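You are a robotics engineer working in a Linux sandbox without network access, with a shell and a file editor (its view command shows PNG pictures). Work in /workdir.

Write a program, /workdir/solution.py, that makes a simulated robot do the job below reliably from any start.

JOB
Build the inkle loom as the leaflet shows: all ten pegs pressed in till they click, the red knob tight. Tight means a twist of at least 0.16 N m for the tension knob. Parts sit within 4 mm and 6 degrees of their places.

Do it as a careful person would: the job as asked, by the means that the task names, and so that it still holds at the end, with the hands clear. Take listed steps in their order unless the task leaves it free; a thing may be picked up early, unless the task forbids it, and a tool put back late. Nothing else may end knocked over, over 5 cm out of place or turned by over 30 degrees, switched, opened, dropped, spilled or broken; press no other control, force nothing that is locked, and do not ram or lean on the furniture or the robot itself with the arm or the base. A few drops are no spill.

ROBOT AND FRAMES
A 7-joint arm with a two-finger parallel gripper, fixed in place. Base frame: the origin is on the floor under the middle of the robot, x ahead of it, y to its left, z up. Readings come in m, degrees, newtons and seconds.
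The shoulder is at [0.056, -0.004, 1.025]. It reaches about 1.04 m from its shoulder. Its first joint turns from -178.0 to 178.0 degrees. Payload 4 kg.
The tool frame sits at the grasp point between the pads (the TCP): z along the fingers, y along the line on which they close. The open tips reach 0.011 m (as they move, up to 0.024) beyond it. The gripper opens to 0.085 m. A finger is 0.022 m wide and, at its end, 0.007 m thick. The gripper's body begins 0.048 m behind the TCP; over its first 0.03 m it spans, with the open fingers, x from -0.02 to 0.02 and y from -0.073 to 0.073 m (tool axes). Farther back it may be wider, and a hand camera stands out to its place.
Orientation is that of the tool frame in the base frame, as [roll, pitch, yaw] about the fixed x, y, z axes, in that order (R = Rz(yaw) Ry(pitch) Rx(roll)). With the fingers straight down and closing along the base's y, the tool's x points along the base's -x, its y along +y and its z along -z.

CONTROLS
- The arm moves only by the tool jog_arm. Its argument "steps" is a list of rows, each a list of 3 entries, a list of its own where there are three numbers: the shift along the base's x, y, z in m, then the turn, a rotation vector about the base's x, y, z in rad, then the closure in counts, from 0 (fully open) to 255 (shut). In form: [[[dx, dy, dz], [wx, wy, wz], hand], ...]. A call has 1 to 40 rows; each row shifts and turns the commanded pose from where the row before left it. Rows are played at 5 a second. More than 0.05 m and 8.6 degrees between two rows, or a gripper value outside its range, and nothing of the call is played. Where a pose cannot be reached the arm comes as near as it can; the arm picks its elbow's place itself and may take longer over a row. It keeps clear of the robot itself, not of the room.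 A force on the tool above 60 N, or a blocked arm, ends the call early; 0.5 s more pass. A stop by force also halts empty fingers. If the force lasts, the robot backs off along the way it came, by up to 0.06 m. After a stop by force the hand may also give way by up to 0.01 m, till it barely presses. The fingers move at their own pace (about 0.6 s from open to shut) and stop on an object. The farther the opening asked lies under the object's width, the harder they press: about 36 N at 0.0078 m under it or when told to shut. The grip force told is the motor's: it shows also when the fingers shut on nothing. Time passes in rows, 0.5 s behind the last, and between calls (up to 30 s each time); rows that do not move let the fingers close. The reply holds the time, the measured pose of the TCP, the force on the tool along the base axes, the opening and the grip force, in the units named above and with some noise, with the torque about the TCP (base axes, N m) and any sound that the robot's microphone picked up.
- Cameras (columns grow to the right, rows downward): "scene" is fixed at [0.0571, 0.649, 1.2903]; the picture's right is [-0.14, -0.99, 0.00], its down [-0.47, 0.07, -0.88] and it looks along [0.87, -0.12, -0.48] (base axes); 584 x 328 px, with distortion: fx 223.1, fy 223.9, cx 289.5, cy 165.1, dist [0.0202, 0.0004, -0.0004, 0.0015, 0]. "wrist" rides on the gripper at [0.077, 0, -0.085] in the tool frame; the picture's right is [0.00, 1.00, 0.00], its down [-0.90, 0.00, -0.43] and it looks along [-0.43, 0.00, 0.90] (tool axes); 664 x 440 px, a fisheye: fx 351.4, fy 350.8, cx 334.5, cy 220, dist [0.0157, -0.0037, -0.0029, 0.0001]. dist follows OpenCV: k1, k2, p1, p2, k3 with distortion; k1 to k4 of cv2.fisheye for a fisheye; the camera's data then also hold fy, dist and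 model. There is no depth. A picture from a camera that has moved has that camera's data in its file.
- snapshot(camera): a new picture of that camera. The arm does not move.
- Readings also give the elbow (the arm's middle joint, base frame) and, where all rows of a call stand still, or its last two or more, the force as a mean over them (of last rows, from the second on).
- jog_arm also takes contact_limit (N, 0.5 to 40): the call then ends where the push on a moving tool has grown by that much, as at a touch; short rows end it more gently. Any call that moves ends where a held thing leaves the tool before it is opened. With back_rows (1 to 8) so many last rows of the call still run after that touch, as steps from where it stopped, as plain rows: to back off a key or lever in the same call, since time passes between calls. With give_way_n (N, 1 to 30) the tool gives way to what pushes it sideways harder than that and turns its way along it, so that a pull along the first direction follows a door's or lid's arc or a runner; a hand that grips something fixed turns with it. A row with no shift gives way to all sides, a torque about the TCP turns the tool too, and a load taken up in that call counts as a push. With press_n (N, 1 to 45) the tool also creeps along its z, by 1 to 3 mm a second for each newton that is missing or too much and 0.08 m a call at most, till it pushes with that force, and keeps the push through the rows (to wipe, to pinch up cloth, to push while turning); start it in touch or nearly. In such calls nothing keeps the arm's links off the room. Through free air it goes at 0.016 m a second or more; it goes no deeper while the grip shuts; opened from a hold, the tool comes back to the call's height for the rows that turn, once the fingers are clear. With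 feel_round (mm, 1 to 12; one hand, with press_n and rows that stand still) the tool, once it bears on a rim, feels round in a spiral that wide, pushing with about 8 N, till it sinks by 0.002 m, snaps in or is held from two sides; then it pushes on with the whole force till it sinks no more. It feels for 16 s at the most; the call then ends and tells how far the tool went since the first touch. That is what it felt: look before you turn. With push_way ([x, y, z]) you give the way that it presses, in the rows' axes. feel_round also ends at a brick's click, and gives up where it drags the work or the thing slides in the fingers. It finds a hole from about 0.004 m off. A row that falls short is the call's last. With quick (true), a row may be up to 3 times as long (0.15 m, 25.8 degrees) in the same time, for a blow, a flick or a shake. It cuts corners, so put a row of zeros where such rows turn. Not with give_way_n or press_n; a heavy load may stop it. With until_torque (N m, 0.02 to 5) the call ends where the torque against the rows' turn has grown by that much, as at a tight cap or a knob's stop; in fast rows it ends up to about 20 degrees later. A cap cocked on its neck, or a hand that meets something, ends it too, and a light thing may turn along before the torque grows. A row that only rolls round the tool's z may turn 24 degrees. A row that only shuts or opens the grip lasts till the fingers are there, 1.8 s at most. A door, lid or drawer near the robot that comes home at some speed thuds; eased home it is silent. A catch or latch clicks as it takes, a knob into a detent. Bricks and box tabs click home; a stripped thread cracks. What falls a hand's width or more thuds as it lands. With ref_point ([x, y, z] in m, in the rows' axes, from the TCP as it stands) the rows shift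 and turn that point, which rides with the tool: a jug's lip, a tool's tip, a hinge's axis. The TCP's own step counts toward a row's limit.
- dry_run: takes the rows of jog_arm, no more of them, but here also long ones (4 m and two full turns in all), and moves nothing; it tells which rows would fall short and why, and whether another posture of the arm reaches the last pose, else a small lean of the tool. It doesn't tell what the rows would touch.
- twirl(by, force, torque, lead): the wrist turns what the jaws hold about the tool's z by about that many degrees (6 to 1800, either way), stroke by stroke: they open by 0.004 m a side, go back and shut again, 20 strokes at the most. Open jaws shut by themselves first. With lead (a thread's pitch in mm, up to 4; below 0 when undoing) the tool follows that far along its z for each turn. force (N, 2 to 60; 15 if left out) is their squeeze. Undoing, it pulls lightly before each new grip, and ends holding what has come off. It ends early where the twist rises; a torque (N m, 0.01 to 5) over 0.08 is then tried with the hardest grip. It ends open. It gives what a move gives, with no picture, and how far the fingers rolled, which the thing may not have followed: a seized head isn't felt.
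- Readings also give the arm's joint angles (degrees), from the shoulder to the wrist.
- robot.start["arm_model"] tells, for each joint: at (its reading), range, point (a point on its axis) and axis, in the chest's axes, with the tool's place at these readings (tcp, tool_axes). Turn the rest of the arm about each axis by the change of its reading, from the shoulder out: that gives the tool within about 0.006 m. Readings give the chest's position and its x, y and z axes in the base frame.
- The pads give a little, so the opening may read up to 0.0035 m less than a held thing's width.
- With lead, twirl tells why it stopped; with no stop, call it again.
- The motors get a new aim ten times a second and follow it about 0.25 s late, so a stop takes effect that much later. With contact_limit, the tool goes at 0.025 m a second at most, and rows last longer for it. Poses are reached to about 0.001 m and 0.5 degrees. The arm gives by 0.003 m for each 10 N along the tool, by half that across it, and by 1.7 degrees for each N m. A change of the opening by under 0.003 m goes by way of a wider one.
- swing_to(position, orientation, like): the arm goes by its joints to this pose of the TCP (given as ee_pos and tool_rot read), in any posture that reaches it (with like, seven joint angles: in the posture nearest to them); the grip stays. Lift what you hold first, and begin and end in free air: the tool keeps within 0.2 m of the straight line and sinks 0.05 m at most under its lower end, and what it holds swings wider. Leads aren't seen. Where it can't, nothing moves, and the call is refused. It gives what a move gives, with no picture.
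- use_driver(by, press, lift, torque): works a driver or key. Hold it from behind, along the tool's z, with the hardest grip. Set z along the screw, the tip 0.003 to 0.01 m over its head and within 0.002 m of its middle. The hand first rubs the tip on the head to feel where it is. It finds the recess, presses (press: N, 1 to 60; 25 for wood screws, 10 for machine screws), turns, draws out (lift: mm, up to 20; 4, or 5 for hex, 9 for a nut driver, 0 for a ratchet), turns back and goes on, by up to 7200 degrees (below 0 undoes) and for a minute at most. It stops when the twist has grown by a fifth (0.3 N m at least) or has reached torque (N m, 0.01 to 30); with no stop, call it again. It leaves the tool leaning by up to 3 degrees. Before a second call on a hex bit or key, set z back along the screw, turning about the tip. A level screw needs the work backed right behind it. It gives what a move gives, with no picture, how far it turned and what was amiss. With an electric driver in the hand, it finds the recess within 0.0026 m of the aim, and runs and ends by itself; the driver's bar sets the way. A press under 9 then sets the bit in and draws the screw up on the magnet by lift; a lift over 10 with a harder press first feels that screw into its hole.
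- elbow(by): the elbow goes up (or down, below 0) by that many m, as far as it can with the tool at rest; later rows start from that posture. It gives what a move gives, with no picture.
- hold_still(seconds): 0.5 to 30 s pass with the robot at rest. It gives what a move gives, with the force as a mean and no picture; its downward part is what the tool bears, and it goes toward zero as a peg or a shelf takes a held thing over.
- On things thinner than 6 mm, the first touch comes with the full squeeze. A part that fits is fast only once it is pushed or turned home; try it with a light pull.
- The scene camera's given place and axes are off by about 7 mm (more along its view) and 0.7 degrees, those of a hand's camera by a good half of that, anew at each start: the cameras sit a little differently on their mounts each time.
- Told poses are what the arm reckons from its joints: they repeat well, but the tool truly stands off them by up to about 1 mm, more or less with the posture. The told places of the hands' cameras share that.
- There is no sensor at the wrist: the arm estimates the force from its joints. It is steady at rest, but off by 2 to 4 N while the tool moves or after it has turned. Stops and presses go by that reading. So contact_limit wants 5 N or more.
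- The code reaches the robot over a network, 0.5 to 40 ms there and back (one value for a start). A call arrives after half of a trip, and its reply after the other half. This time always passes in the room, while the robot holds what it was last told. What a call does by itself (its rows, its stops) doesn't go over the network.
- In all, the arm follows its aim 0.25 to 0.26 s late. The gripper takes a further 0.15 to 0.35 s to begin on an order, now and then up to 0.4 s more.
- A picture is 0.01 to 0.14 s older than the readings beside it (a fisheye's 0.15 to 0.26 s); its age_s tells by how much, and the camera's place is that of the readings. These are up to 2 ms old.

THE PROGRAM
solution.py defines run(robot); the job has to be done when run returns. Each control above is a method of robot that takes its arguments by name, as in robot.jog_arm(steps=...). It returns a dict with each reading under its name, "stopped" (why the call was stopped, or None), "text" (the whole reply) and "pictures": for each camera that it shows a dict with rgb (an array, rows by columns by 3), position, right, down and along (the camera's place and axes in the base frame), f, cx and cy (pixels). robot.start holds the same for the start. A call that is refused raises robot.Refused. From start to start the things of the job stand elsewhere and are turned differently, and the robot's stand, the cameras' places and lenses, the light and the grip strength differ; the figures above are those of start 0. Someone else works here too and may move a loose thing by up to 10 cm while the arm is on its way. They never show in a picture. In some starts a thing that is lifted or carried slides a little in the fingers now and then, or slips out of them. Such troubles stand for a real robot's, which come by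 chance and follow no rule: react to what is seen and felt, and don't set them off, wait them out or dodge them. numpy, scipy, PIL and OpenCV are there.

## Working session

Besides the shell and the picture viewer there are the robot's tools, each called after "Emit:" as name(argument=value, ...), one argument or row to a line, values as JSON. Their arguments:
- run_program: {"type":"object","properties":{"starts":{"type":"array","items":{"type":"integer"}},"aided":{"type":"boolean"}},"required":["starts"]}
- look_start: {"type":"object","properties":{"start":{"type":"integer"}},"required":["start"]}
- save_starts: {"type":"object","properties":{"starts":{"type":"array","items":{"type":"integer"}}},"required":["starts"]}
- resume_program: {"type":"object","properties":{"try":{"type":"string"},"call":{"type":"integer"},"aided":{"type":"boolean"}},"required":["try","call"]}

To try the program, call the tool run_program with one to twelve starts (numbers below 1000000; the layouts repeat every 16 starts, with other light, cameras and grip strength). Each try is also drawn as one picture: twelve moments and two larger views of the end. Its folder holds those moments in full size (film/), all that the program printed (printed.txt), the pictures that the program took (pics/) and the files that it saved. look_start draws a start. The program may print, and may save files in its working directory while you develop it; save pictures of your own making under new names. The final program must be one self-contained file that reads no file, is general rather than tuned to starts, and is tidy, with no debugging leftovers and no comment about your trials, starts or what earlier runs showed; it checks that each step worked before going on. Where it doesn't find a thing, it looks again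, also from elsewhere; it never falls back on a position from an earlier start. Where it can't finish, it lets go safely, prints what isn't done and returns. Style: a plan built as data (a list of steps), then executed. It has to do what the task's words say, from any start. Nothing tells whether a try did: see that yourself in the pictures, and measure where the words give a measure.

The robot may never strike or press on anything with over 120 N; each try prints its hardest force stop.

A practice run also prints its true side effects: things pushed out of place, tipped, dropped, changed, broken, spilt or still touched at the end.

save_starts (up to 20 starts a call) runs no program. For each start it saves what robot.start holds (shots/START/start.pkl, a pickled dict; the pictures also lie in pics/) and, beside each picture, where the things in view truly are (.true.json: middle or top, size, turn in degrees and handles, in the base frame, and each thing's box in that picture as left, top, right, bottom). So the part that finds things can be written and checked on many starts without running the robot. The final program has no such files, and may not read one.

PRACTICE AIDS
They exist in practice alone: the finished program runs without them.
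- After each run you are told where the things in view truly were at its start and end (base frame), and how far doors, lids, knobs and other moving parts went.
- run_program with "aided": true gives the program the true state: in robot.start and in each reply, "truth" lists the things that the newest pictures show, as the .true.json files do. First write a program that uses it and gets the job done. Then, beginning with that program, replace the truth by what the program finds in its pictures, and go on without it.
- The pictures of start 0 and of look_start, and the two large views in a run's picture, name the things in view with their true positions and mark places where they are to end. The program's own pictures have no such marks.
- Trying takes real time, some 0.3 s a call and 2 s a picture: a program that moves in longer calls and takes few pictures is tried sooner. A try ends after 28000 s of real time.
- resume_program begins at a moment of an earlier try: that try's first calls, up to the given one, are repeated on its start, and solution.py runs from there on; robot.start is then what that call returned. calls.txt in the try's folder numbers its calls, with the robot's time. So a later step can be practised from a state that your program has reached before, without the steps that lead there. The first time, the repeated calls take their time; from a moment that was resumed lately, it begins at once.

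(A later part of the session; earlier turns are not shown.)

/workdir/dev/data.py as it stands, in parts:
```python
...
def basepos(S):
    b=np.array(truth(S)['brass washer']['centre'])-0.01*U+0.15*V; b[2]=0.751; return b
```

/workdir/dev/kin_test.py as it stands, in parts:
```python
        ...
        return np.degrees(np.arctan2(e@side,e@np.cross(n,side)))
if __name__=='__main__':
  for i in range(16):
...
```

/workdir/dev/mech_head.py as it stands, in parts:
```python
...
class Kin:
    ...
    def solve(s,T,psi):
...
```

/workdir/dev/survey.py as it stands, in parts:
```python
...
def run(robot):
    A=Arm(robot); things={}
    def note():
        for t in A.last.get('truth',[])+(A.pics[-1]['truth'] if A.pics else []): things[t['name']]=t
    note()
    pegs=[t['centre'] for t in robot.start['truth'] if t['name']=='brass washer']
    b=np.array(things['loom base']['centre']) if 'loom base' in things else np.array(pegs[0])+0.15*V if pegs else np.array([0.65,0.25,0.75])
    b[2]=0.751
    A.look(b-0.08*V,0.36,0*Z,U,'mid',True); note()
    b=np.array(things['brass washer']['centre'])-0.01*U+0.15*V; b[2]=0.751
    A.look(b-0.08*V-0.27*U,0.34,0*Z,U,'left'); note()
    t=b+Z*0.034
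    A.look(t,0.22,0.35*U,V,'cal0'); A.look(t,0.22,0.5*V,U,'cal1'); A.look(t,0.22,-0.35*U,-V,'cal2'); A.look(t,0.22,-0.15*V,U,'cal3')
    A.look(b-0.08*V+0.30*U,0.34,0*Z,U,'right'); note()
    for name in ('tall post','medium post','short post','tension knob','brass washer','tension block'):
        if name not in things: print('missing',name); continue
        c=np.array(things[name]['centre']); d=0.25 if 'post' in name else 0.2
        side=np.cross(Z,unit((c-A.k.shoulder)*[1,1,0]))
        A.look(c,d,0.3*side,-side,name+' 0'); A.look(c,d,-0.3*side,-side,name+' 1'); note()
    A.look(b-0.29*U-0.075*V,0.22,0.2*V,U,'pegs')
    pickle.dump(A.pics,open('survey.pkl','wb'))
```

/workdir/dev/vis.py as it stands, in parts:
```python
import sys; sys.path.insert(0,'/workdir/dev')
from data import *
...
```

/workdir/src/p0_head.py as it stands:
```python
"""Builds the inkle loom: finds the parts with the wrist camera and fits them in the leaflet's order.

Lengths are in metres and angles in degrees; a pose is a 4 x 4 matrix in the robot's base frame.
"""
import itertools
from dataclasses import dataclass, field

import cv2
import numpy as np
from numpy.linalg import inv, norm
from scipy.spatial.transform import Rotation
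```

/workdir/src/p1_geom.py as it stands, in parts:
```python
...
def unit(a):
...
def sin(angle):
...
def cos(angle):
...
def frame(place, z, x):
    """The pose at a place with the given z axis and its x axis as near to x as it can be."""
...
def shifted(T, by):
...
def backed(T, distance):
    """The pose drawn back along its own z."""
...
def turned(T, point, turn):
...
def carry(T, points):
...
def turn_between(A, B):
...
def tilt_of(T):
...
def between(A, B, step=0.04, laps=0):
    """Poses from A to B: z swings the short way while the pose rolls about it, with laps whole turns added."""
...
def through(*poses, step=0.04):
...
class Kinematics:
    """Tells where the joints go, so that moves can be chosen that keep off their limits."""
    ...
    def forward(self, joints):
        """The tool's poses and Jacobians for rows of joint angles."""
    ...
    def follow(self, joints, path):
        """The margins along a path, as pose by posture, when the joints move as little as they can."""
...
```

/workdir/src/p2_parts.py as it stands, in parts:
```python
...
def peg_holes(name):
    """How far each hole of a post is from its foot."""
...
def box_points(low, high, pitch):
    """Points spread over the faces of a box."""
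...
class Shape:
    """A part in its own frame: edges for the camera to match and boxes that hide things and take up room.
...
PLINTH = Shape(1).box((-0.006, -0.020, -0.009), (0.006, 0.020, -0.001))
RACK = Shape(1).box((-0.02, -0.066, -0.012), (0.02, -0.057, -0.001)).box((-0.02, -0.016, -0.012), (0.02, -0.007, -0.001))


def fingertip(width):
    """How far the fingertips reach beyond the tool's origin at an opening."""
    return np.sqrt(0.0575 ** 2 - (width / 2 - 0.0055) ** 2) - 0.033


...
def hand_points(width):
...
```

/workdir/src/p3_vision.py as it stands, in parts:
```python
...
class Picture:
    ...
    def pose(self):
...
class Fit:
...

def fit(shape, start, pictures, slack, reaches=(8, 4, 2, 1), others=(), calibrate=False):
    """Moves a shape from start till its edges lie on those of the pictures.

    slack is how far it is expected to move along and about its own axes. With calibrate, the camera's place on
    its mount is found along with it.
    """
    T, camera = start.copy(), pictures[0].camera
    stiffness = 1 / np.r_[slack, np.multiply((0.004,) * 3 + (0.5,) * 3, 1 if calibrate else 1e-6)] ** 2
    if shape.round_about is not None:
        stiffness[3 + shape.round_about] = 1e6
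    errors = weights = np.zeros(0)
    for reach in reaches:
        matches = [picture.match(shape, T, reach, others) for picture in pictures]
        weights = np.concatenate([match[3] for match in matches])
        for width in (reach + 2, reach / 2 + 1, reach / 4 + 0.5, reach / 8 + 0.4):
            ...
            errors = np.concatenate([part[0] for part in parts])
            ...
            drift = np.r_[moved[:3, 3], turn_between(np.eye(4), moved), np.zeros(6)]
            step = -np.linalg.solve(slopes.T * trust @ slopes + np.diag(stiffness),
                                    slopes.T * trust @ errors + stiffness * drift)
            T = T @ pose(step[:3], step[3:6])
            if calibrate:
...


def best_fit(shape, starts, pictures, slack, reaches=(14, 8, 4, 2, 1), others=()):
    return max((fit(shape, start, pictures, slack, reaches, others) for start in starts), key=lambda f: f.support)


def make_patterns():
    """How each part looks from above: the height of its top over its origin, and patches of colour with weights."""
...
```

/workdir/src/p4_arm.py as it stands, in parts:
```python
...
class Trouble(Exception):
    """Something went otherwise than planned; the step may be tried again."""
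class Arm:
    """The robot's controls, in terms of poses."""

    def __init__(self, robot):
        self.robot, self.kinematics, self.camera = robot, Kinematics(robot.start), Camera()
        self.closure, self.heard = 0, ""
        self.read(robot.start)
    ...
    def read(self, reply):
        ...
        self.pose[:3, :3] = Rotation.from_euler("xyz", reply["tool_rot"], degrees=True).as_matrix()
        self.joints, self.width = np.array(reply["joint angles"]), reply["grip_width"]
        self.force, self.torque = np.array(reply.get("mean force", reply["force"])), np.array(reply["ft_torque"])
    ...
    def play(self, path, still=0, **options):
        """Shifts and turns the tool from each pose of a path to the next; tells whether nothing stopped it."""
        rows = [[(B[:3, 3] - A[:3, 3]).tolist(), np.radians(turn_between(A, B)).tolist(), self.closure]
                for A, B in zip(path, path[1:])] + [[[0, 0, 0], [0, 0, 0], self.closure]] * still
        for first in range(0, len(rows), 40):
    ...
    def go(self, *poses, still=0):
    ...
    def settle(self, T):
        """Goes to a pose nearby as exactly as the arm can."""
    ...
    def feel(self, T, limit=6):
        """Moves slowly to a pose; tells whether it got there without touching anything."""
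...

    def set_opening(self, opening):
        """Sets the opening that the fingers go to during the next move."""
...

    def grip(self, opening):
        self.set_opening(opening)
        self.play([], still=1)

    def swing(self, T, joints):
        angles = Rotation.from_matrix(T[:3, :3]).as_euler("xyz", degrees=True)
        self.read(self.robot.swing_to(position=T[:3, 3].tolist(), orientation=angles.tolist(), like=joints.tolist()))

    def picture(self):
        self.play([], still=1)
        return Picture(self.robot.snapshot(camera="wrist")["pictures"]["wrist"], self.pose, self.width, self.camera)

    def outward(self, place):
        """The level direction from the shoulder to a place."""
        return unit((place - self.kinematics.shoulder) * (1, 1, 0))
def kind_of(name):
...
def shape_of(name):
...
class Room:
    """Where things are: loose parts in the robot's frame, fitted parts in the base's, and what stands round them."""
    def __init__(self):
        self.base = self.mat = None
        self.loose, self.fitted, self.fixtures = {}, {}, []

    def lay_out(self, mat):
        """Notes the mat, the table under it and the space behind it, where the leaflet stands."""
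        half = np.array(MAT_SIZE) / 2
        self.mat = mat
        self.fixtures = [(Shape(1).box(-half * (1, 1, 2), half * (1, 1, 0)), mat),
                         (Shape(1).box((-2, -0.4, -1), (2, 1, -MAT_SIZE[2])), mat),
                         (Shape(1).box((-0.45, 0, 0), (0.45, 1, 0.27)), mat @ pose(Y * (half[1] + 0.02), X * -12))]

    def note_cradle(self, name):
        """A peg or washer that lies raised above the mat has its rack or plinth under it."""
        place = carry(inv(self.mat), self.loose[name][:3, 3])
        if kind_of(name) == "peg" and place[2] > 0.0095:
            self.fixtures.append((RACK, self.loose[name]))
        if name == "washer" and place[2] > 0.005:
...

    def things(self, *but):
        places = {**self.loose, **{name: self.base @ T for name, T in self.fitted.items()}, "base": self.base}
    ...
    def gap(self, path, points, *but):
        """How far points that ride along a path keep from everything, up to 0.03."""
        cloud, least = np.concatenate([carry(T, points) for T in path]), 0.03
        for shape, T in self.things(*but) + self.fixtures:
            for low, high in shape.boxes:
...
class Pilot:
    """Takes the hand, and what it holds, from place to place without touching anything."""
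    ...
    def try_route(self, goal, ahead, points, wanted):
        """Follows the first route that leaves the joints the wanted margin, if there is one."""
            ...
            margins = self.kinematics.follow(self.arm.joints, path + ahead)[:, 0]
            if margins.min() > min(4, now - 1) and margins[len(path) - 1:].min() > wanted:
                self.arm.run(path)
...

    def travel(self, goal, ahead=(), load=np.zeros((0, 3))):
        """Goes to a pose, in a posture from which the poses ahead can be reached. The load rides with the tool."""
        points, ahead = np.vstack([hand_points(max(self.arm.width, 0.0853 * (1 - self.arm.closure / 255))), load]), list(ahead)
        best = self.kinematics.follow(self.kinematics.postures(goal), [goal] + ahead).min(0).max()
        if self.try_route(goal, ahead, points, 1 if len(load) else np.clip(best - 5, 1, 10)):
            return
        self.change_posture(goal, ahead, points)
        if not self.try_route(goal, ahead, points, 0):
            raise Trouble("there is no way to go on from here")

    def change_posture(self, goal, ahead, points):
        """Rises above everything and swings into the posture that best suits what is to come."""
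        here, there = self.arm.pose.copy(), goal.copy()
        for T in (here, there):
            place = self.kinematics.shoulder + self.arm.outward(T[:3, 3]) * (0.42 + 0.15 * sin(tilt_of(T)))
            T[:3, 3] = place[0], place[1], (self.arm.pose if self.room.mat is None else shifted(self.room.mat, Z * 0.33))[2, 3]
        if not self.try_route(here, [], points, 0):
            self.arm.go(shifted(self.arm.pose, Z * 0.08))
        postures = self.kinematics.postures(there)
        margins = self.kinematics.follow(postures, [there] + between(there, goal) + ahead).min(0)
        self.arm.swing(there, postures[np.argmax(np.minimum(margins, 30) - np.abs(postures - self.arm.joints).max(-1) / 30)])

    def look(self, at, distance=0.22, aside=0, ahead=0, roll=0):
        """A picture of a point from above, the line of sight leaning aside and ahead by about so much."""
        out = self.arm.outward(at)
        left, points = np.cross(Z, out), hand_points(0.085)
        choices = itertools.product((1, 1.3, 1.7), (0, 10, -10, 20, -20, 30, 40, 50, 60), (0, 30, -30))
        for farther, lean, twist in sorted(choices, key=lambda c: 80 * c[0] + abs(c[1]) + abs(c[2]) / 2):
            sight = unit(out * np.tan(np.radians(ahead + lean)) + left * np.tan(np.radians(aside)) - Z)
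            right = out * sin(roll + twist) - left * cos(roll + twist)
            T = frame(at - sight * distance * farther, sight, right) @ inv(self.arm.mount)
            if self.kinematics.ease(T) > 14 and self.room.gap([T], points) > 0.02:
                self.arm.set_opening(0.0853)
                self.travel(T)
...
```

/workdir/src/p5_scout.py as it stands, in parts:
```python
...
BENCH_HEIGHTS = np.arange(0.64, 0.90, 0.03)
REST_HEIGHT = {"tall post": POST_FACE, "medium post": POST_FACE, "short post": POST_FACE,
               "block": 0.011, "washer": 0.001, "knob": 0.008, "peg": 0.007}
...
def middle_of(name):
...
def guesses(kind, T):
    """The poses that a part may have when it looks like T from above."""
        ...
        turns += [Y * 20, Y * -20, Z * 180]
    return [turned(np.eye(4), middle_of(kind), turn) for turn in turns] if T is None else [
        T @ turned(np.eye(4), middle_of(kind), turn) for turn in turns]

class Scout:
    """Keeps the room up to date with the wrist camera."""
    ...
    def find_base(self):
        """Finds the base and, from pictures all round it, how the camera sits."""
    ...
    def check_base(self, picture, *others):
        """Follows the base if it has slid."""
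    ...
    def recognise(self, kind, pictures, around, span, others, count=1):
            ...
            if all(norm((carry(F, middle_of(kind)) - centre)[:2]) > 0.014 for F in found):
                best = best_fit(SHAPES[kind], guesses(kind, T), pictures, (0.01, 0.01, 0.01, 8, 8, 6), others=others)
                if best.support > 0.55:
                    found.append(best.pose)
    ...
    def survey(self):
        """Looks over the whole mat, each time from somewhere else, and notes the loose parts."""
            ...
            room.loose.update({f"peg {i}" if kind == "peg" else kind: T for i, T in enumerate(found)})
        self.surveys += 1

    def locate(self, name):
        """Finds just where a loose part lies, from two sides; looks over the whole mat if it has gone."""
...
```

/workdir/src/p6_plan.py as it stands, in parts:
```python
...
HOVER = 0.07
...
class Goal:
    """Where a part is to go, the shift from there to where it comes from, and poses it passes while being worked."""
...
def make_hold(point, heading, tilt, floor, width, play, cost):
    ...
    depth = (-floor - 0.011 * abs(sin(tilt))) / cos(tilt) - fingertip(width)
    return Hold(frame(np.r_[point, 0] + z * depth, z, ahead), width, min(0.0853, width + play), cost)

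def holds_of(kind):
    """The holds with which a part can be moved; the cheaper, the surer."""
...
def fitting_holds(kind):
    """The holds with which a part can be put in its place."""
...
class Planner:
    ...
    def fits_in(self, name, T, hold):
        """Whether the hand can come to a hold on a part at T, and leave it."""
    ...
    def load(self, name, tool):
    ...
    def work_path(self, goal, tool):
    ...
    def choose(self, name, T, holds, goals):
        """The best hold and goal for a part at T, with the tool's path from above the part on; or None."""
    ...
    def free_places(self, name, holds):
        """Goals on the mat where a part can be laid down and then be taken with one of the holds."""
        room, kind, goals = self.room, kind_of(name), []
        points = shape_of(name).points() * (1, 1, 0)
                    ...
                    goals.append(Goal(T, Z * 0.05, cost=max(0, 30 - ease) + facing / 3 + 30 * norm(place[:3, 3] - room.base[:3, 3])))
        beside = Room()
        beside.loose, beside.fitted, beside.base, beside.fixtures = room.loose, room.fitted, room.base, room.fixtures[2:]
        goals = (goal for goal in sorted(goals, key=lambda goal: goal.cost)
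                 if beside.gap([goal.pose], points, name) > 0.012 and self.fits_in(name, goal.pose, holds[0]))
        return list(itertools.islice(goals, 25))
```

```bash
cd /workdir && python3 - <<'E'
s=open('src/p3_vision.py').read()
old=s[s.index("def fit(shape, start"):s.index("    errors = weights = np.zeros(0)")]
new='''def fit(shape, start, pictures, slack, reaches=(8, 4, 2, 1), others=(), about=np.eye(4), calibrate=False):
    """Moves a shape from start till its edges lie on those of the pictures.

    slack is how far it is expected to move along and round the axes of about, a frame fixed in the shape. With
    calibrate, the camera's place on its mount is found along with it.
    """
    T, camera = start.copy(), pictures[0].camera
    sway = np.eye(12)
    sway[:3, :3] = sway[3:6, 3:6] = about[:3, :3].T
    sway[:3, 3:6] = about[:3, :3].T @ np.radians(np.cross(np.eye(3), about[:3, 3])).T
    sway /= np.r_[slack, np.multiply((0.004,) * 3 + (0.5,) * 3, 1 if calibrate else 1e-6)][:, None]
    stiffness = sway.T @ sway
    if shape.round_about is not None:
        stiffness[3 + shape.round_about, 3 + shape.round_about] += 1e6
'''
s=s.replace(old,new).replace("+ np.diag(stiffness),","+ stiffness,").replace("stiffness * drift","stiffness @ drift")
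s=s[:s.index("def best_fit")]+s[s.index("def make_patterns"):]
open('src/p3_vision.py','w').write(s)

s=open('src/p4_arm.py').read()
s=s.replace("self.loose, self.fitted, self.fixtures = {}, {}, []","self.loose, self.fitted, self.fixtures = {}, {}, {}")
old=s[s.index("        self.fixtures = [(Shape(1)"):s.index("    def things(")]
new='''        self.fixtures = {
            "mat": (Shape(1).box(-half * (1, 1, 2), half * (1, 1, 0)), mat),
            "table": (Shape(1).box((-2, -0.4, -1), (2, 1, -MAT_SIZE[2])), mat),
            "leaflet": (Shape(1).box((-0.45, 0, 0), (0.45, 1, 0.27)), mat @ pose(Y * (half[1] + 0.02), X * -12))}

    def note_cradles(self):
        """A peg or washer that lies raised above the mat has its rack or plinth under it."""
        for name, T in self.loose.items():
            place = carry(inv(self.mat), T[:3, 3])
            if kind_of(name) == "peg" and place[2] > 0.0095:
                self.fixtures[f"rack of {name}"] = RACK, frame(T[:3, 3], Z, np.cross(T[:3, 1], Z))
            if name == "washer" and place[2] > 0.005:
                self.fixtures["plinth"] = PLINTH, self.mat @ pose(place)

'''
s=s.replace(old,new)
s=s.replace("for shape, T in self.things(*but) + self.fixtures:","for shape, T in self.things(*but) + [thing for name, thing in self.fixtures.items() if name not in but]:")
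open('src/p4_arm.py','w').write(s)

s=open('src/p6_plan.py').read()
s=s.replace('''        beside = Room()
        beside.loose, beside.fitted, beside.base, beside.fixtures = room.loose, room.fitted, room.base, room.fixtures[2:]
''','').replace("beside.gap([goal.pose], points, name) > 0.012",'room.gap([goal.pose], points, name, "mat", "table") > 0.012')
s=s.replace("        room, kind, goals = self.room, kind_of(name), []","        room, kind, goals = self.room, kind_of(name), []")
open('src/p6_plan.py','w').write(s)

s=open('src/p5_scout.py').read()
s=s.replace('''    return [turned(np.eye(4), middle_of(kind), turn) for turn in turns] if T is None else [
        T @ turned(np.eye(4), middle_of(kind), turn) for turn in turns]''','''    return [T @ turned(np.eye(4), middle_of(kind), turn) for turn in turns]''')
s=s.replace('''                best = best_fit(SHAPES[kind], guesses(kind, T), pictures, (0.01, 0.01, 0.01, 8, 8, 6), others=others)
''','''                best = max((fit(SHAPES[kind], guess, pictures, (0.01, 0.01, 0.01, 8, 8, 6), (12, 6, 3, 1), others,
                                pose(middle_of(kind))) for guess in guesses(kind, T)), key=lambda f: f.support)
''')
s=s.replace('''        self.surveys += 1
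''','''        if not self.surveys:
            room.note_cradles()
        self.surveys += 1
''')
s+='''
    def confirm(self, name):
        """Checks from above that a located part is still there, and refines its pose."""
        shape, T, others, picture = shape_of(name), self.room.loose[name], self.room.things(name), self.arm.picture()
        slack, about = (0.002, 0.002, 0.002, 2, 2, 2), pose(middle_of(name))
        T = fit(shape, T, self.views + [picture], slack, (4, 2, 1), others, about).pose
        now = fit(shape, T, [picture], (0.001, 0.001, 0.0002, 0.1, 0.1, 1), (4, 2, 1), others, about)
        if now.support < 0.5:
            self.views = []
            raise Trouble(f"the {kind_of(name)} has moved")
        self.room.loose[name] = now.pose

    def check_hold(self, name, hold, picture):
        """Measures how the held part sits between the fingers, and notes that in the hold."""
        pads = hold.tool @ pose(Z * 0.016)
        found = fit(shape_of(name), picture.tool @ inv(hold.tool), [picture], (0.003, 0.0002, 0.002, 0.3, 3, 0.3),
                    (10, 4, 2, 1), about=pads)
        if found.support < 0.45:
            raise Trouble(f"the {kind_of(name)} has shifted in the fingers")
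        hold.tool = inv(found.pose) @ picture.tool

    def check_seat(self, name, seat):
        """Checks that a part that has been let go sits where it belongs on the base."""
        picture, room = self.arm.picture(), self.room
        self.check_base(picture, (shape_of(name), room.base @ seat))
        found = fit(shape_of(name), room.base @ seat, [picture], (0.002, 0.002, 0.002, 2, 2, 2), (6, 3, 1), room.things())
        off = inv(room.base @ seat) @ found.pose
        if found.support < 0.45 or norm(off[:3, 3]) > 0.003 or norm(turn_between(np.eye(4), off)) > 5:
            room.loose[name] = found.pose
            raise Trouble(f"the {kind_of(name)} does not sit in its place")
        room.fitted[name] = seat
'''
open('src/p5_scout.py','w').write(s)
E
cat > src/p7_job.py <<'E'


# ---------------------------------------------------------------- the work

SEATS = {"block": pose((*STUD[:2], 0.011)), "washer": pose((*STUD[:2], 0.023)), "knob": pose((*STUD[:2], 0.032)),
         **{name: pose((x, MORTISE_Y, -MORTISE_DEPTH), X * 90) for name, x in MORTISE_X.items()}}
THREAD_PITCH = 0.00125


class Builder:
    def __init__(self, robot):
        self.arm, self.room = Arm(robot), Room()
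        self.pilot = Pilot(self.arm, self.room)
        self.scout, self.planner = Scout(self.pilot), Planner(self.pilot)
        self.held = self.hold = None

    def pick(self, name, hold, path):
        arm, room = self.arm, self.room
        arm.set_opening(hold.opening)
        self.pilot.travel(backed(room.loose[name] @ hold.tool, HOVER), path)
        self.scout.confirm(name)
        grasp = room.loose[name] @ hold.tool
        arm.go(backed(grasp, 0.022))
        arm.feel(grasp)
        short = carry(inv(grasp), arm.pose[:3, 3])
        if norm(short) < 0.003:
            arm.grip(0)
        if abs(arm.width - hold.width) > 0.003:
            self.release(hold)
            self.scout.views = []
            raise Trouble(f"the fingers did not get round the {kind_of(name)}")
        del room.loose[name]
        self.held, self.hold = name, replace(hold, tool=hold.tool @ pose(short * (1, 0, 1)))
        arm.go(shifted(grasp, Z * 0.06))

    def release(self, hold):
        """Opens the fingers and draws them away."""
        self.arm.grip(hold.opening)
        self.held = None
        self.arm.go(backed(self.arm.pose, HOVER))

    def bring(self, goal):
        """Carries the held part to where it comes to a goal from."""
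        tool = self.hold.tool
        self.pilot.travel(shifted(goal.pose, goal.lead) @ tool, self.planner.work_path(goal, tool),
                          self.planner.load(self.held, tool))

    def lay_down(self, goal):
        name = self.held
        self.bring(goal)
        self.scout.check_hold(name, self.hold, self.arm.picture())
        tool = goal.pose @ self.hold.tool
        self.arm.go(shifted(tool, Z * 0.012))
        self.arm.feel(tool)
        self.room.loose[name] = self.arm.pose @ inv(self.hold.tool)
        self.release(self.hold)

    def drag(self, name):
        """Hooks the shut fingers behind a part that lies too far off, and pulls it nearer."""
        arm, T = self.arm, self.room.loose[name]
        points, hand = carry(T, shape_of(name).points()), hand_points(0)
        nearest = points[norm(points - arm.kinematics.shoulder, axis=-1).argmin()]
        out = arm.outward(nearest)
        end = points[np.abs((points - nearest) @ np.cross(Z, out)) < 0.04]
        behind = end[(end @ out).argmax()]
        tip = np.r_[(behind + out * 0.015)[:2], self.room.mat[2, 3] + 0.003]
        for tilt in (20, 30, 40, 50, 58):
            hook = backed(frame(tip + Z * 0.011 * sin(tilt), out * sin(tilt) - Z * cos(tilt), out), fingertip(0))
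            path = through(shifted(hook, Z * 0.06), hook, shifted(hook, -out * 0.12), shifted(hook, Z * 0.06 - out * 0.11))
            if min(map(arm.kinematics.ease, path)) > 8 and self.room.gap(path, hand, name) > 0.001:
                arm.set_opening(0)
                self.pilot.travel(shifted(hook, Z * 0.06), path)
                arm.feel(hook)
                arm.feel(shifted(arm.pose, Z * 0.001 - out * 0.12), 15)
                arm.go(shifted(arm.pose, Z * 0.06 + out * 0.01))
                return
        raise Trouble(f"the {kind_of(name)} lies where it cannot be taken")

    def fetch(self, name, goals):
        """Takes a part so that it suits one of the goals; lays it down afresh or pulls it nearer first if need be."""
        kind, planner = kind_of(name), self.planner
        for _ in range(5):
            self.scout.locate(name)
            T = self.room.loose[name]
            choice = (kind == "peg" or tilt_of(T) < 12) and planner.choose(name, T, fitting_holds(kind), goals)
            if choice:
                self.pick(name, choice[0], choice[2])
                return choice[1]
            choice = planner.choose(name, T, holds_of(kind), planner.free_places(name, fitting_holds(kind)))
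            if choice:
                self.pick(name, choice[0], choice[2])
                self.lay_down(choice[1])
            else:
                self.drag(name)
        raise Trouble(f"the {kind} cannot be taken the right way round")

    def lower(self, goal, entry):
        """Lines the held part up by sight and lowers it on to a goal; for the last entry metres it is guided."""
        arm, room = self.arm, self.room
        seat = inv(room.base) @ goal.pose
        for _ in range(3):
            self.bring(replace(goal, pose=room.base @ seat))
            picture = arm.picture()
            self.scout.check_hold(self.held, self.hold, picture)
            self.scout.check_base(picture, (shape_of(self.held), arm.pose @ inv(self.hold.tool)))
            tool = room.base @ seat @ self.hold.tool
            arm.settle(shifted(tool, Z * (entry + 0.004)))
            arm.feel(shifted(tool, Z * -0.002))
            if arm.pose[2, 3] > tool[2, 3] + 0.0025:
                arm.play([], still=5, press_n=12, feel_round=3, push_way=[0, 0, -1])
            if arm.pose[2, 3] < tool[2, 3] + 0.0025:
                return
            arm.go(shifted(tool, goal.lead))
        raise Trouble(f"the {self.held} will not go down into its place")

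    # ---- the steps of the plan

    def find_kit(self):
        self.scout.find_base()
        self.scout.survey()

    def set_block(self):
        self.lower(self.fetch("block", [Goal(self.room.base @ SEATS["block"], Z * 0.050)]), STUD[2])
        self.release(self.hold)
        self.scout.check_seat("block", SEATS["block"])

    def set_washer(self):
        """The fingertips meet the block before the washer does; it slides the last bit down the stud by itself."""
        above = shifted(self.room.base @ SEATS["washer"], Z * 0.009)
        goal = self.fetch("washer", [Goal(above @ pose(turn=Z * spin), Z * 0.020) for spin in range(0, 360, 30)])
        tips = carry(self.hold.tool, hand_points(self.hold.width))[:, 2].min()
        drop = 0.010 + tips
        self.lower(Goal(shifted(goal.pose, Z * -drop), goal.lead), drop + 0.001)
        self.release(self.hold)
        self.scout.check_seat("washer", SEATS["washer"])

    def set_post(self, name):
        self.lower(self.fetch(name, [Goal(self.room.base @ SEATS[name], Z * 0.045)]), MORTISE_DEPTH)
        self.release(self.hold)
        self.scout.check_seat(name, SEATS[name])

    def screw_knob(self):
        arm, room = self.arm, self.room
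        starts = [shifted(room.base @ SEATS["knob"], Z * 0.008) @ pose(turn=Z * spin) for spin in range(0, 360, 30)]
        goals = [Goal(T, Z * 0.020, [T @ pose(turn=Z * -90)]) for T in starts]
        self.lower(self.fetch("knob", goals), 0)
        self.tighten()
        self.release(self.hold)
        self.scout.check_seat("knob", SEATS["knob"])

    def stroke(self, way):
        """The longest path on which the hand can turn about the stud, anticlockwise (1) or clockwise (-1)."""
        arm, stud = self.arm, carry(self.room.base, STUD)
        path = [turned(arm.pose, stud, Z * way * angle) for angle in range(0, 321, 8)]
        margins = arm.kinematics.follow(arm.joints, path)[:, 0]
        free = [margin > min(6, margins[0] - 1) and self.room.gap([T], WRIST_POINTS) > 0.01
                for T, margin in zip(path, margins)]
        return path[:(free + [False]).index(False)]

    def tighten(self):
        arm, total = self.arm, 0
        for _ in range(40):
            path = [shifted(T, Z * -THREAD_PITCH * i * 8 / 360) for i, T in enumerate(self.stroke(-1))]
            done = not arm.play(path, until_torque=0.25)
            total += 8 * (len(path) - 1)
            print("stroke", len(path), total, arm.stopped, arm.torque @ arm.pose[:3, 2])
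            if done or total > 2400:
                return
            arm.grip(self.hold.opening)
            arm.play(self.stroke(1))
            arm.grip(0)

    def press_peg(self, post, number):
        arm, room = self.arm, self.room
        hole = pose((0, peg_holes(post)[number - 1], POST_FACE), X * -90)
        place = room.base @ room.fitted[post] @ hole
        goals = [Goal(T, T[:3, 1] * -0.045 + Z * 0.07, [T @ pose(turn=Y * twist) for twist in (14, -14)], abs(roll))
                 for roll in (0, 10, -10, 20, -20) for T in [place @ pose(turn=Y * roll)]]
        pegs = [name for name in room.loose if kind_of(name) == "peg"] or ["peg 0"]
        goal = self.fetch(min(pegs, key=lambda name: norm(room.loose.get(name, place)[:3, 3] - arm.pose[:3, 3])), goals)
        seat = inv(room.base @ room.fitted[post]) @ goal.pose
        for _ in range(4):
            self.bring(replace(goal, pose=room.base @ room.fitted[post] @ seat))
            if self.twist_in(self.aim_peg(post, seat), hole[1, 3]):
                self.release(self.hold)
                room.fitted[f"peg {number} of the {post}"] = room.fitted[post] @ hole
                return
        raise Trouble("the peg will not click in")

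    def aim_peg(self, post, seat):
        """Looks at the post from above and from straight before the hole; gives the peg's pose once it is home."""
        arm, room = self.arm, self.room
        pictures = [arm.picture()]
        self.scout.check_hold(self.held, self.hold, pictures[0])
        self.scout.check_base(pictures[0])
        T = room.base @ SEATS[post]
        for near in (False, True):
            if near:
                arm.go(T @ seat @ pose(Y * -0.030) @ self.hold.tool)
                pictures.append(arm.picture())
            peg = shape_of("peg"), arm.pose @ inv(self.hold.tool)
            found = fit(SHAPES[post], T, pictures, (0.001, 0.0005, 0.001, 2, 1, 2), (8, 4, 2, 1), room.things(post) + [peg])
            if found.support < 0.45:
                raise Trouble(f"the {post} does not stand as it did")
            T = found.pose
        room.fitted[post] = inv(room.base) @ T
        return T @ seat

    def twist_in(self, home, height):
        """Works the peg in with a twist to and fro, which takes too little force to tip the base, till it clicks."""
        arm, tool = self.arm, self.hold.tool
        depth, last = -TENON - 0.002, 0.004 + 0.05 * height
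        arm.settle(home @ pose(Y * depth) @ tool)
        arm.heard = ""
        while depth < last and "snap" not in arm.heard:
            path = [home @ pose(Y * (depth + 0.00025 * i), Y * twist) @ tool
                    for i, twist in enumerate((0, 7, 14, 7, 0, -7, -14, -7, 0))]
            arm.play(path)
            depth += 0.002
            print("twist", round(depth * 1000, 1), (arm.force @ home[:3, :3]).round(1), arm.heard)
        if "snap" not in arm.heard:
            arm.go(home @ pose(Y * -0.030) @ tool)
        return "snap" in arm.heard

    def let_go(self):
        """Lays down whatever the hand holds."""
        arm = self.arm
        if self.held and abs(arm.width - self.hold.width) < 0.006:
            arm.go(shifted(arm.pose, Z * 0.04))
            for goal in self.planner.free_places(self.held, [self.hold]):
                return self.lay_down(goal)
        if self.held:
            self.room.loose[self.held] = arm.pose @ inv(self.hold.tool)
            self.release(self.hold)


@dataclass
class Step:
    words: str
    action: object
    arguments: tuple = ()


PLAN = [
    Step("find the base and the parts", Builder.find_kit),
    Step("set the tension block over the stud", Builder.set_block),
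    Step("put the washer on the stud", Builder.set_washer),
    Step("screw the knob on tight", Builder.screw_knob),
    *(Step(f"stand the {post} in its mortise", Builder.set_post, (post,))
      for post in ("short post", "medium post", "tall post")),
    *(Step(f"press peg {number} into the {post}", Builder.press_peg, (post, number))
      for post in ("short post", "tall post", "medium post") for number in range(1, len(peg_holes(post)) + 1)),
]
TRIES = 4


def attempt(builder, step, refusal):
    """Does a step, trying again after trouble; tells whether it is done."""
    for _ in range(TRIES):
        try:
            builder.let_go()
            step.action(builder, *step.arguments)
            return True
        except (Trouble, refusal) as trouble:
            print(f"{step.words}: {trouble}")
    return False


def run(robot):
    builder = Builder(robot)
    left = list(itertools.dropwhile(lambda step: attempt(builder, step, robot.Refused), PLAN))
    print("Not done: " + "; ".join(step.words for step in left) if left else "The loom is built.")
E
sed -i 's/from dataclasses import dataclass, field/from dataclasses import dataclass, field, replace/' src/p0_head.py
cat > dev/fake.py <<'E'
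"""Kinematic stand-in for the robot with perfect sight: tests the planner on all layouts."""
import sys,glob,json,pickle,time
sys.path.insert(0,'/workdir/dev')
for f in sorted(glob.glob('/workdir/src/p*.py')): exec(compile(open(f).read(),f,'exec'))
np.set_printoptions(precision=3,suppress=True,linewidth=200)
U=np.array([1,-1,0])/2**.5; V=np.array([1,1,0])/2**.5
uvz=lambda x: np.array([x@U,x@V,x[2]])
NAMES={'tension block':'block','brass washer':'washer','tension knob':'knob'}
def layout(s,rng=None):
    d=json.load(open('/workdir/shots/%d/pics/000_scene.true.json'%s))['things']
    b=np.array([t for t in d if t['name']=='brass washer'][0]['centre'])-0.01*U+0.15*V; b[2]=0.785
    base=pose(b,Z*-45); W={}
    for t in d:
        n=NAMES.get(t['name'],t['name'])
        if n not in REST_HEIGHT: continue
        T=pose(t['centre'],Z*t['yaw'])
        if t['tilt']>2:
            c=carry(inv(base),T[:3,3]); ax=U if c[1]<-0.2 else V
            if n=='tall post': ax=T[:3,0]*np.sign(T[:3,0]@V)
            T=turned(T,T[:3,3],ax*t['tilt'])
        off={'block':(0,-0.030,0)}.get(n,middle_of(n))
        W[n]=T@pose(-np.array(off))
    for i in range(10): W['peg %d'%i]=base@pose((-0.222-0.042*(i%5),-0.140+0.13*(i//5)+0.0295,-0.022))
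    if rng is not None:
        room=Room(); room.base=base; room.lay_out(base@pose((0,-0.05,-0.034))); room.loose=W; room.note_cradles()
        n=rng.choice(['block','knob','short post','medium post','tall post'])
        for k in range(200):
            c=carry(W[n],middle_of(n))+np.r_[rng.uniform(-0.07,0.07,2),0]; c[2]=0.751+REST_HEIGHT[n]
            T=pose(c,Z*(np.degrees(np.arctan2(W[n][1,0],W[n][0,0]))+rng.uniform(-40,40)))@pose(-middle_of(n))
            if room.gap([T],shape_of(n).points(),n,'mat','table')>0.015 and carry(inv(base),c)[1]>-0.21: W[n]=T; break
    return base,W
class Fake:
    class Refused(Exception): pass
    def __init__(s,start,rng=None):
        s.start=pickle.load(open('/workdir/shots/%d/start.pkl'%start,'rb')); s.k=Kinematics(s.start)
        s.q=np.array([s.start['joint angles']],float); s.T=s.k.forward(s.q)[0][0]; s.t=0; s.w=0.085; s.base,s.W=layout(start,rng); s.held=None; s.pics=0; s.swings=0; s.worst=99; s.b=None; s.drags=0;s.lays=0
    def reply(s,**k):
        return dict(ee_pos=s.T[:3,3].copy(),tool_rot=Rotation.from_matrix(s.T[:3,:3]).as_euler('xyz',degrees=True),grip_width=s.w,force=[0,0,0],ft_torque=[0,0,0],stopped=None,**{'joint angles':s.q[0]},**k)
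    def jog_arm(s,steps,**kw):
        assert 1<=len(steps)<=40
        for d,w,h in steps:
            assert norm(d)<=0.05 and np.degrees(norm(w))<=(25.8 if kw.get('quick') else 8.6),(d,w)
            s.T=turned(shifted(s.T,d),s.T[:3,3]+d,np.degrees(w))
            for share in (0.34,0.5,1,1):
                tools,J=s.k.forward(s.q); turn=np.cross(tools[:,:3,:3],s.T[:3,:3],axis=-2).sum(-1)/2
                e=np.c_[s.T[:3,3]-tools[:,:3,3],turn][...,None]*share; Jt=J.transpose(0,2,1)
                s.q+=np.degrees(Jt@np.linalg.solve(J@Jt+1e-6*np.eye(6),e))[...,0]
            m=s.k.margin(s.q[0]); s.worst=min(s.worst,m)
            if m<-3: print('   LIMIT',s.q[0].round())
            s.t+=0.2; o=0.0853*(1-h/255)
            if h==255 and s.held is None:
                for n,T in s.W.items():
                    if norm(carry(T,shape_of(n).points())-carry(s.T,Z*0.018),axis=-1).min()<0.012 and s.w>0.02 and len(steps)==1:
                        P=carry(inv(s.T)@T,box_points(*shape_of(n).boxes[0],0.004)); s.held=n,inv(s.T)@T; s.w=np.ptp(P[:,1]) if n not in('knob','washer') else {'knob':0.031,'washer':0.028}[n]; break
            if h<255 and s.held: s.held=None
            if s.held: s.W[s.held[0]]=s.T@s.held[1]
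            else: s.w=o
        s.t+=0.5+(1.1 if len(steps)==1 and abs(o-getattr(s,'o',0))>0.003 else 0); s.o=o
        return s.reply(**({'heard':'snap'} if s.held and s.b.held and 'peg' in s.held[0] and any(n in POST_LENGTH and abs(carry(inv(T),s.W[s.held[0]][:3,3])[2]-0.0075)<0.0015 for n,T in s.W.items()) else {}))
    def swing_to(s,position,orientation,like):
        s.T=pose(position); s.T[:3,:3]=Rotation.from_euler('xyz',orientation,degrees=True).as_matrix()
        q=np.array([like]); path=s.k.forward(np.linspace(s.q[0],q[0],20))[0]
        P=path[:,:3,3]; d=unit(P[-1]-P[0]); dev=norm((P-P[0])-np.outer(((P-P[0])@d).clip(0,norm(P[-1]-P[0])),d),axis=-1).max()
        if V_: print('   swing',s.q[0].round(),q[0].round(),'dev %.2f sink %.2f'%(dev,min(P[0,2],P[-1,2])-P[:,2].min()))
        s.t+=np.abs(q-s.q).max()/20+1; s.q=q; s.swings+=1; return s.reply()
def picture(self):
    r=self.robot; r.t+=0.7; r.pics+=1; return type('P',(),dict(tool=self.pose))
Arm.picture=picture
def glimpse(self):
    r=self.arm.robot; self.pilot.look(r.base[:3,3]-0.08*V,0.47,ahead=15); return r.base
Scout.glimpse_base=glimpse
def fit(shape,start,*a,**k): return Fit(start,1,100)
def recognise(self,kind,pictures,around,span,others,count=1):
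    W=self.arm.robot.W
    c=[T for n,T in W.items() if kind_of(n)==kind and T[2,3]<0.78]
    return sorted(c,key=lambda T:norm(carry(T,middle_of(kind))-around))[:count]
Scout.recognise=recognise
_drag=Builder.drag
def drag(self,name):
    _drag(self,name); r=self.arm.robot; r.drags+=1; T=r.W[name]; L=POST_LENGTH.get(name,0)
    ends=carry(T,[(0,0,0),(0,L,0)]); i=norm(ends-r.k.shoulder,axis=-1).argmin(); a=ends[i]-0.10*self.arm.outward(ends[i]); d=unit((ends[1-i]-a)*(1,1,0)) if L else Y
    a[2]=0.751+REST_HEIGHT[kind_of(name)]
    r.W[name]=frame(a+d*L*i,Z,np.cross(d*(1-2*i),Z))
Builder.drag=drag
_pick=Builder.pick
def pick(self,name,hold,path):
    if V_: print('   pick',name,'tilt',round(180-tilt_of(hold.tool)),'w',hold.width,'cost',round(hold.cost),'len',len(path),'t',round(self.arm.robot.t))
    _pick(self,name,hold,path)
Builder.pick=pick
_lay=Builder.lay_down
def lay(self,goal):
    self.arm.robot.lays+=1
    if V_: print('   lay',carry(inv(self.room.base)@goal.pose,middle_of(self.held)),round(np.degrees(np.arctan2(goal.pose[1,0],goal.pose[0,0]))+45))
    _lay(self,goal)
Builder.lay_down=lay
_print=print
def print(*a,**k):
    if a and a[0] in('twist','stroke'): return
    _print(*a,**k)
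if __name__=='__main__':
    V_='-v' in sys.argv; R='-r' in sys.argv
    for s in [int(a) for a in sys.argv[1:] if a[0]!='-']:
        r=Fake(s%16,np.random.default_rng(s) if s>=16 else None); b=r.b=Builder(r); t0=time.process_time(); ts=[]
        for st in PLAN:
            t1=r.t
            if not attempt(b,st,r.Refused): print('FAILED',s,st.words); break
            ts.append(round(r.t-t1))
        print(s,'sim',round(r.t),ts,'pics',r.pics,'swings',r.swings,'lays',r.lays,'drags',r.drags,'margin',round(r.worst),'cpu',round(time.process_time()-t0),flush=True)
E
timeout 550 python3 dev/fake.py -v 13
```

```text
   swing [-23.  33. -73.  79.  26.  88.  65.] [ 22.   4.   0. 118.   0.   8.  -0.] dev 0.09 sink 0.07
   pick block tilt 0 w 0.034 cost 0 len 17 t 42
   pick washer tilt 0 w 0.028 cost 0 len 12 t 64
   pick knob tilt 0 w 0.031 cost 0 len 24 t 84
   pick short post tilt 0 w 0.04 cost 0 len 22 t 274
   lay [ 0.2   -0.1   -0.027] 120
   pick short post tilt 45 w 0.04 cost 0 len 30 t 299
   swing [-67.  31. -81.  94.  20.  53. -15.] [ 83.  30.  91. 110. -37.  28.   8.] dev 0.21 sink 0.20
   pick medium post tilt 15 w 0.04 cost 8 len 20 t 338
   lay [ 0.12  -0.14  -0.027] 90
   pick medium post tilt 45 w 0.04 cost 0 len 26 t 362
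   pick tall post tilt 0 w 0.04 cost 28 len 31 t 405
   swing [ 36.  23.  80.  98. -53.  73.  47.] [-10.  15.   0.  83.  -0.  82.  39.] dev 0.05 sink 0.04
   lay [ 0.16  -0.14  -0.027] 120
   pick tall post tilt 45 w 0.04 cost 0 len 30 t 439
   pick peg 1 tilt 15 w 0.014 cost 0 len 17 t 467
   pick peg 0 tilt 15 w 0.014 cost 0 len 20 t 507
   pick peg 3 tilt 15 w 0.014 cost 0 len 22 t 546
   pick peg 2 tilt 15 w 0.014 cost 0 len 23 t 588
   pick peg 5 tilt 15 w 0.014 cost 0 len 21 t 628
   pick peg 4 tilt 15 w 0.014 cost 0 len 21 t 669
   pick peg 7 tilt 15 w 0.014 cost 0 len 23 t 709
   pick peg 6 tilt 15 w 0.014 cost 0 len 31 t 750
   pick peg 9 tilt 15 w 0.014 cost 0 len 32 t 793
   swing [ -9.  34. -86.  94.  26.  55. -19.] [ 120.   40.  100.   91.  -46.   82. -156.] dev 0.22 sink 0.21
   pick peg 8 tilt 15 w 0.014 cost 0 len 33 t 845
13 sim 879 [38, 22, 20, 188, 64, 50, 78, 39, 40, 41, 41, 41, 41, 41, 42, 52, 44] pics 104 swings 4 lays 3 drags 1 margin 4 cpu 17
```

```bash
cd /workdir && python3 - <<'E'
s=open('src/p4_arm.py').read()
old=s[s.index("    def travel(self"):s.index("    def look(self")]
new='''    def travel(self, goal, ahead=(), load=np.zeros((0, 3))):
        """Goes to a pose, in a posture from which the poses ahead can be reached. The load rides with the tool."""
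        points, ahead = np.vstack([hand_points(max(self.arm.width, self.arm.opening)), load]), list(ahead)
        best = self.kinematics.follow(self.kinematics.postures(goal), [goal] + ahead).min(0).max()
        if self.try_route(goal, ahead, points, 0 if len(load) else np.clip(best - 3, 0, 10)):
            return
        self.change_posture(goal, ahead, points)
        if not self.try_route(goal, ahead, points, np.clip(best - 5, 0, 8)) and not self.try_route(goal, ahead, points, -2):
            raise Trouble("there is no way to go on from here")

    def parked(self, T):
        """The pose moved to above everything, at an easy distance from the shoulder."""
        place = self.kinematics.shoulder + self.arm.outward(T[:3, 3]) * (0.42 + 0.15 * sin(tilt_of(T)))
        place[2] = T[2, 3] if self.room.mat is None else self.room.mat[2, 3] + 0.33
        return shifted(T, place - T[:3, 3])

    def change_posture(self, goal, ahead, points):
        """Parks the hand and swings into the posture that best suits what is to come."""
        if not self.try_route(self.parked(self.arm.pose), [], points, -2):
            self.arm.go(shifted(self.arm.pose, Z * 0.08))
        there = self.parked(goal)
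        postures = self.kinematics.postures(there)
        margins = self.kinematics.follow(postures, [there] + between(there, goal) + ahead).min(0)
        merits = (np.minimum(margins, 20) - np.abs(postures - self.arm.joints).max(-1) / 30
                  - np.abs(self.kinematics.SWIVELS) / 15)
        for joints in postures[np.argsort(-merits)]:
            if self.arm.swing(there, joints):
                return

'''
s=s.replace(old,new)
s=s.replace("margins.min() > min(4, now - 1) and","margins.min() > min(4, wanted, now - 1) and")
old=s[s.index("    def set_opening"):s.index("    def picture")]
new='''    def grip(self, opening):
        self.opening = opening
        self.play([], still=1)

    def swing(self, T, joints):
        """Goes to a pose by the joints; tells whether the robot found a way."""
        angles = Rotation.from_matrix(T[:3, :3]).as_euler("xyz", degrees=True).tolist()
        try:
            self.read(self.robot.swing_to(position=T[:3, 3].tolist(), orientation=angles, like=joints.tolist()))
        except self.robot.Refused:
            return False
        return True

'''
s=s.replace(old,new)
s=s.replace('self.closure, self.heard = 0, ""','self.opening, self.heard = FULLY_OPEN, ""')
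s=s.replace('''        rows = [[(B[:3, 3] - A[:3, 3]).tolist(), np.radians(turn_between(A, B)).tolist(), self.closure]
                for A, B in zip(path, path[1:])] + [[[0, 0, 0], [0, 0, 0], self.closure]] * still''','''        closure = int(255 * (1 - self.opening / FULLY_OPEN))
        rows = [[(B[:3, 3] - A[:3, 3]).tolist(), np.radians(turn_between(A, B)).tolist(), closure]
                for A, B in zip(path, path[1:])] + [[[0, 0, 0], [0, 0, 0], closure]] * still''')
s=s.replace("self.arm.set_opening(0.0853)","self.arm.opening = FULLY_OPEN").replace("hand_points(0.085)","hand_points(FULLY_OPEN)")
s=s.replace('''    """The robot's controls, in terms of poses."""''','''    """The robot's controls, in terms of poses. The fingers go to self.opening during every move."""''')
open('src/p4_arm.py','w').write(s)
s=open('src/p2_parts.py').read()
s=s.replace('''def fingertip(width):''','''FULLY_OPEN = 0.0853


def fingertip(width):''').replace('''0.012), (0.02, -0.007, -0.001))


FULLY''','''0.012), (0.02, -0.007, -0.001))
FULLY''')
open('src/p2_parts.py','w').write(s)
s=open('src/p6_plan.py').read()
s=s.replace("min(0.0853,","min(FULLY_OPEN,")
open('src/p6_plan.py','w').write(s)
s=open('src/p7_job.py').read()
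s=s.replace("arm.set_opening(hold.opening)","arm.opening = hold.opening").replace("arm.set_opening(0)","arm.opening = 0")
open('src/p7_job.py','w').write(s)
s=open('dev/fake.py').read()
s=s.replace("if a and a[0] in('twist','stroke'): return","if a and a[0] in('twist',) + (() if V_ else ('stroke',)): return")
s=s.replace("_lay=Builder.lay_down",'''_fp=Planner.free_places
def fp(self,name,holds):
    t=time.process_time(); g=_fp(self,name,holds)
    if V_: print('   free',name,len(g),'cpu %.1f'%(time.process_time()-t))
    return g
Planner.free_places=fp
_ch=Planner.choose
def ch(self,name,T,holds,goals):
    t=time.process_time(); g=_ch(self,name,T,holds,goals)
    if V_ and (g is None or time.process_time()-t>1): print('   choose',name,g is not None,'usable',sum(self.fits_in(name,T,h) for h in holds),'cpu %.1f'%(time.process_time()-t))
    return g
Planner.choose=ch
_lay=Builder.lay_down''')
open('dev/fake.py','w').write(s)
E
timeout 550 python3 dev/fake.py -v 13
```

```text
   swing [-23.  33. -73.  79.  26.  88.  65.] [ 22.   4.   0. 118.   0.   8.  -0.] dev 0.09 sink 0.07
   pick block tilt 0 w 0.034 cost 0 len 17 t 42
   choose washer True usable 102 cpu 2.8
   pick washer tilt 0 w 0.028 cost 0 len 12 t 64
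   pick knob tilt 0 w 0.031 cost 0 len 24 t 84
stroke 17 128 None 0.0
stroke 41 448 None 0.0
stroke 41 768 None 0.0
stroke 41 1088 None 0.0
stroke 41 1408 None 0.0
stroke 41 1728 None 0.0
stroke 41 2048 None 0.0
stroke 41 2368 None 0.0
stroke 41 2688 None 0.0
   choose short post False usable 0 cpu 0.0
   free short post 25 cpu 0.8
   pick short post tilt 0 w 0.04 cost 0 len 22 t 274
   lay [ 0.2   -0.1   -0.027] 120
   pick short post tilt 45 w 0.04 cost 0 len 30 t 299
   swing [-67.  31. -81.  94.  20.  53. -15.] [ 83.  30.  91. 110. -37.  28.   8.] dev 0.21 sink 0.20
   choose medium post False usable 0 cpu 0.0
   free medium post 25 cpu 0.7
   pick medium post tilt 15 w 0.04 cost 8 len 20 t 338
   lay [ 0.12  -0.14  -0.027] 90
   pick medium post tilt 45 w 0.04 cost 0 len 26 t 362
   choose tall post False usable 0 cpu 0.0
   free tall post 25 cpu 0.8
   choose tall post False usable 9 cpu 0.3
   choose tall post False usable 0 cpu 0.0
   free tall post 25 cpu 0.8
   pick tall post tilt 0 w 0.04 cost 28 len 31 t 405
   swing [ 36.  23.  80.  98. -53.  73.  47.] [-10.  15.   0.  83.  -0.  82.  39.] dev 0.05 sink 0.04
   lay [ 0.16  -0.14  -0.027] 120
   pick tall post tilt 45 w 0.04 cost 0 len 30 t 439
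   pick peg 1 tilt 15 w 0.014 cost 0 len 17 t 467
   pick peg 0 tilt 15 w 0.014 cost 0 len 20 t 507
   pick peg 3 tilt 15 w 0.014 cost 0 len 22 t 546
   pick peg 2 tilt 15 w 0.014 cost 0 len 23 t 588
   pick peg 5 tilt 15 w 0.014 cost 0 len 21 t 628
   pick peg 4 tilt 15 w 0.014 cost 0 len 21 t 669
   pick peg 7 tilt 15 w 0.014 cost 0 len 23 t 709
   pick peg 6 tilt 15 w 0.014 cost 0 len 31 t 750
   pick peg 9 tilt 15 w 0.014 cost 0 len 32 t 793
   swing [ -9.  34. -86.  94.  26.  55. -19.] [ 120.   40.  100.   91.  -46.   82. -156.] dev 0.22 sink 0.21
   pick peg 8 tilt 15 w 0.014 cost 0 len 33 t 845
13 sim 879 [38, 22, 20, 188, 64, 50, 78, 39, 40, 41, 41, 41, 41, 41, 42, 52, 44] pics 104 swings 4 lays 3 drags 1 margin 4 cpu 17
```

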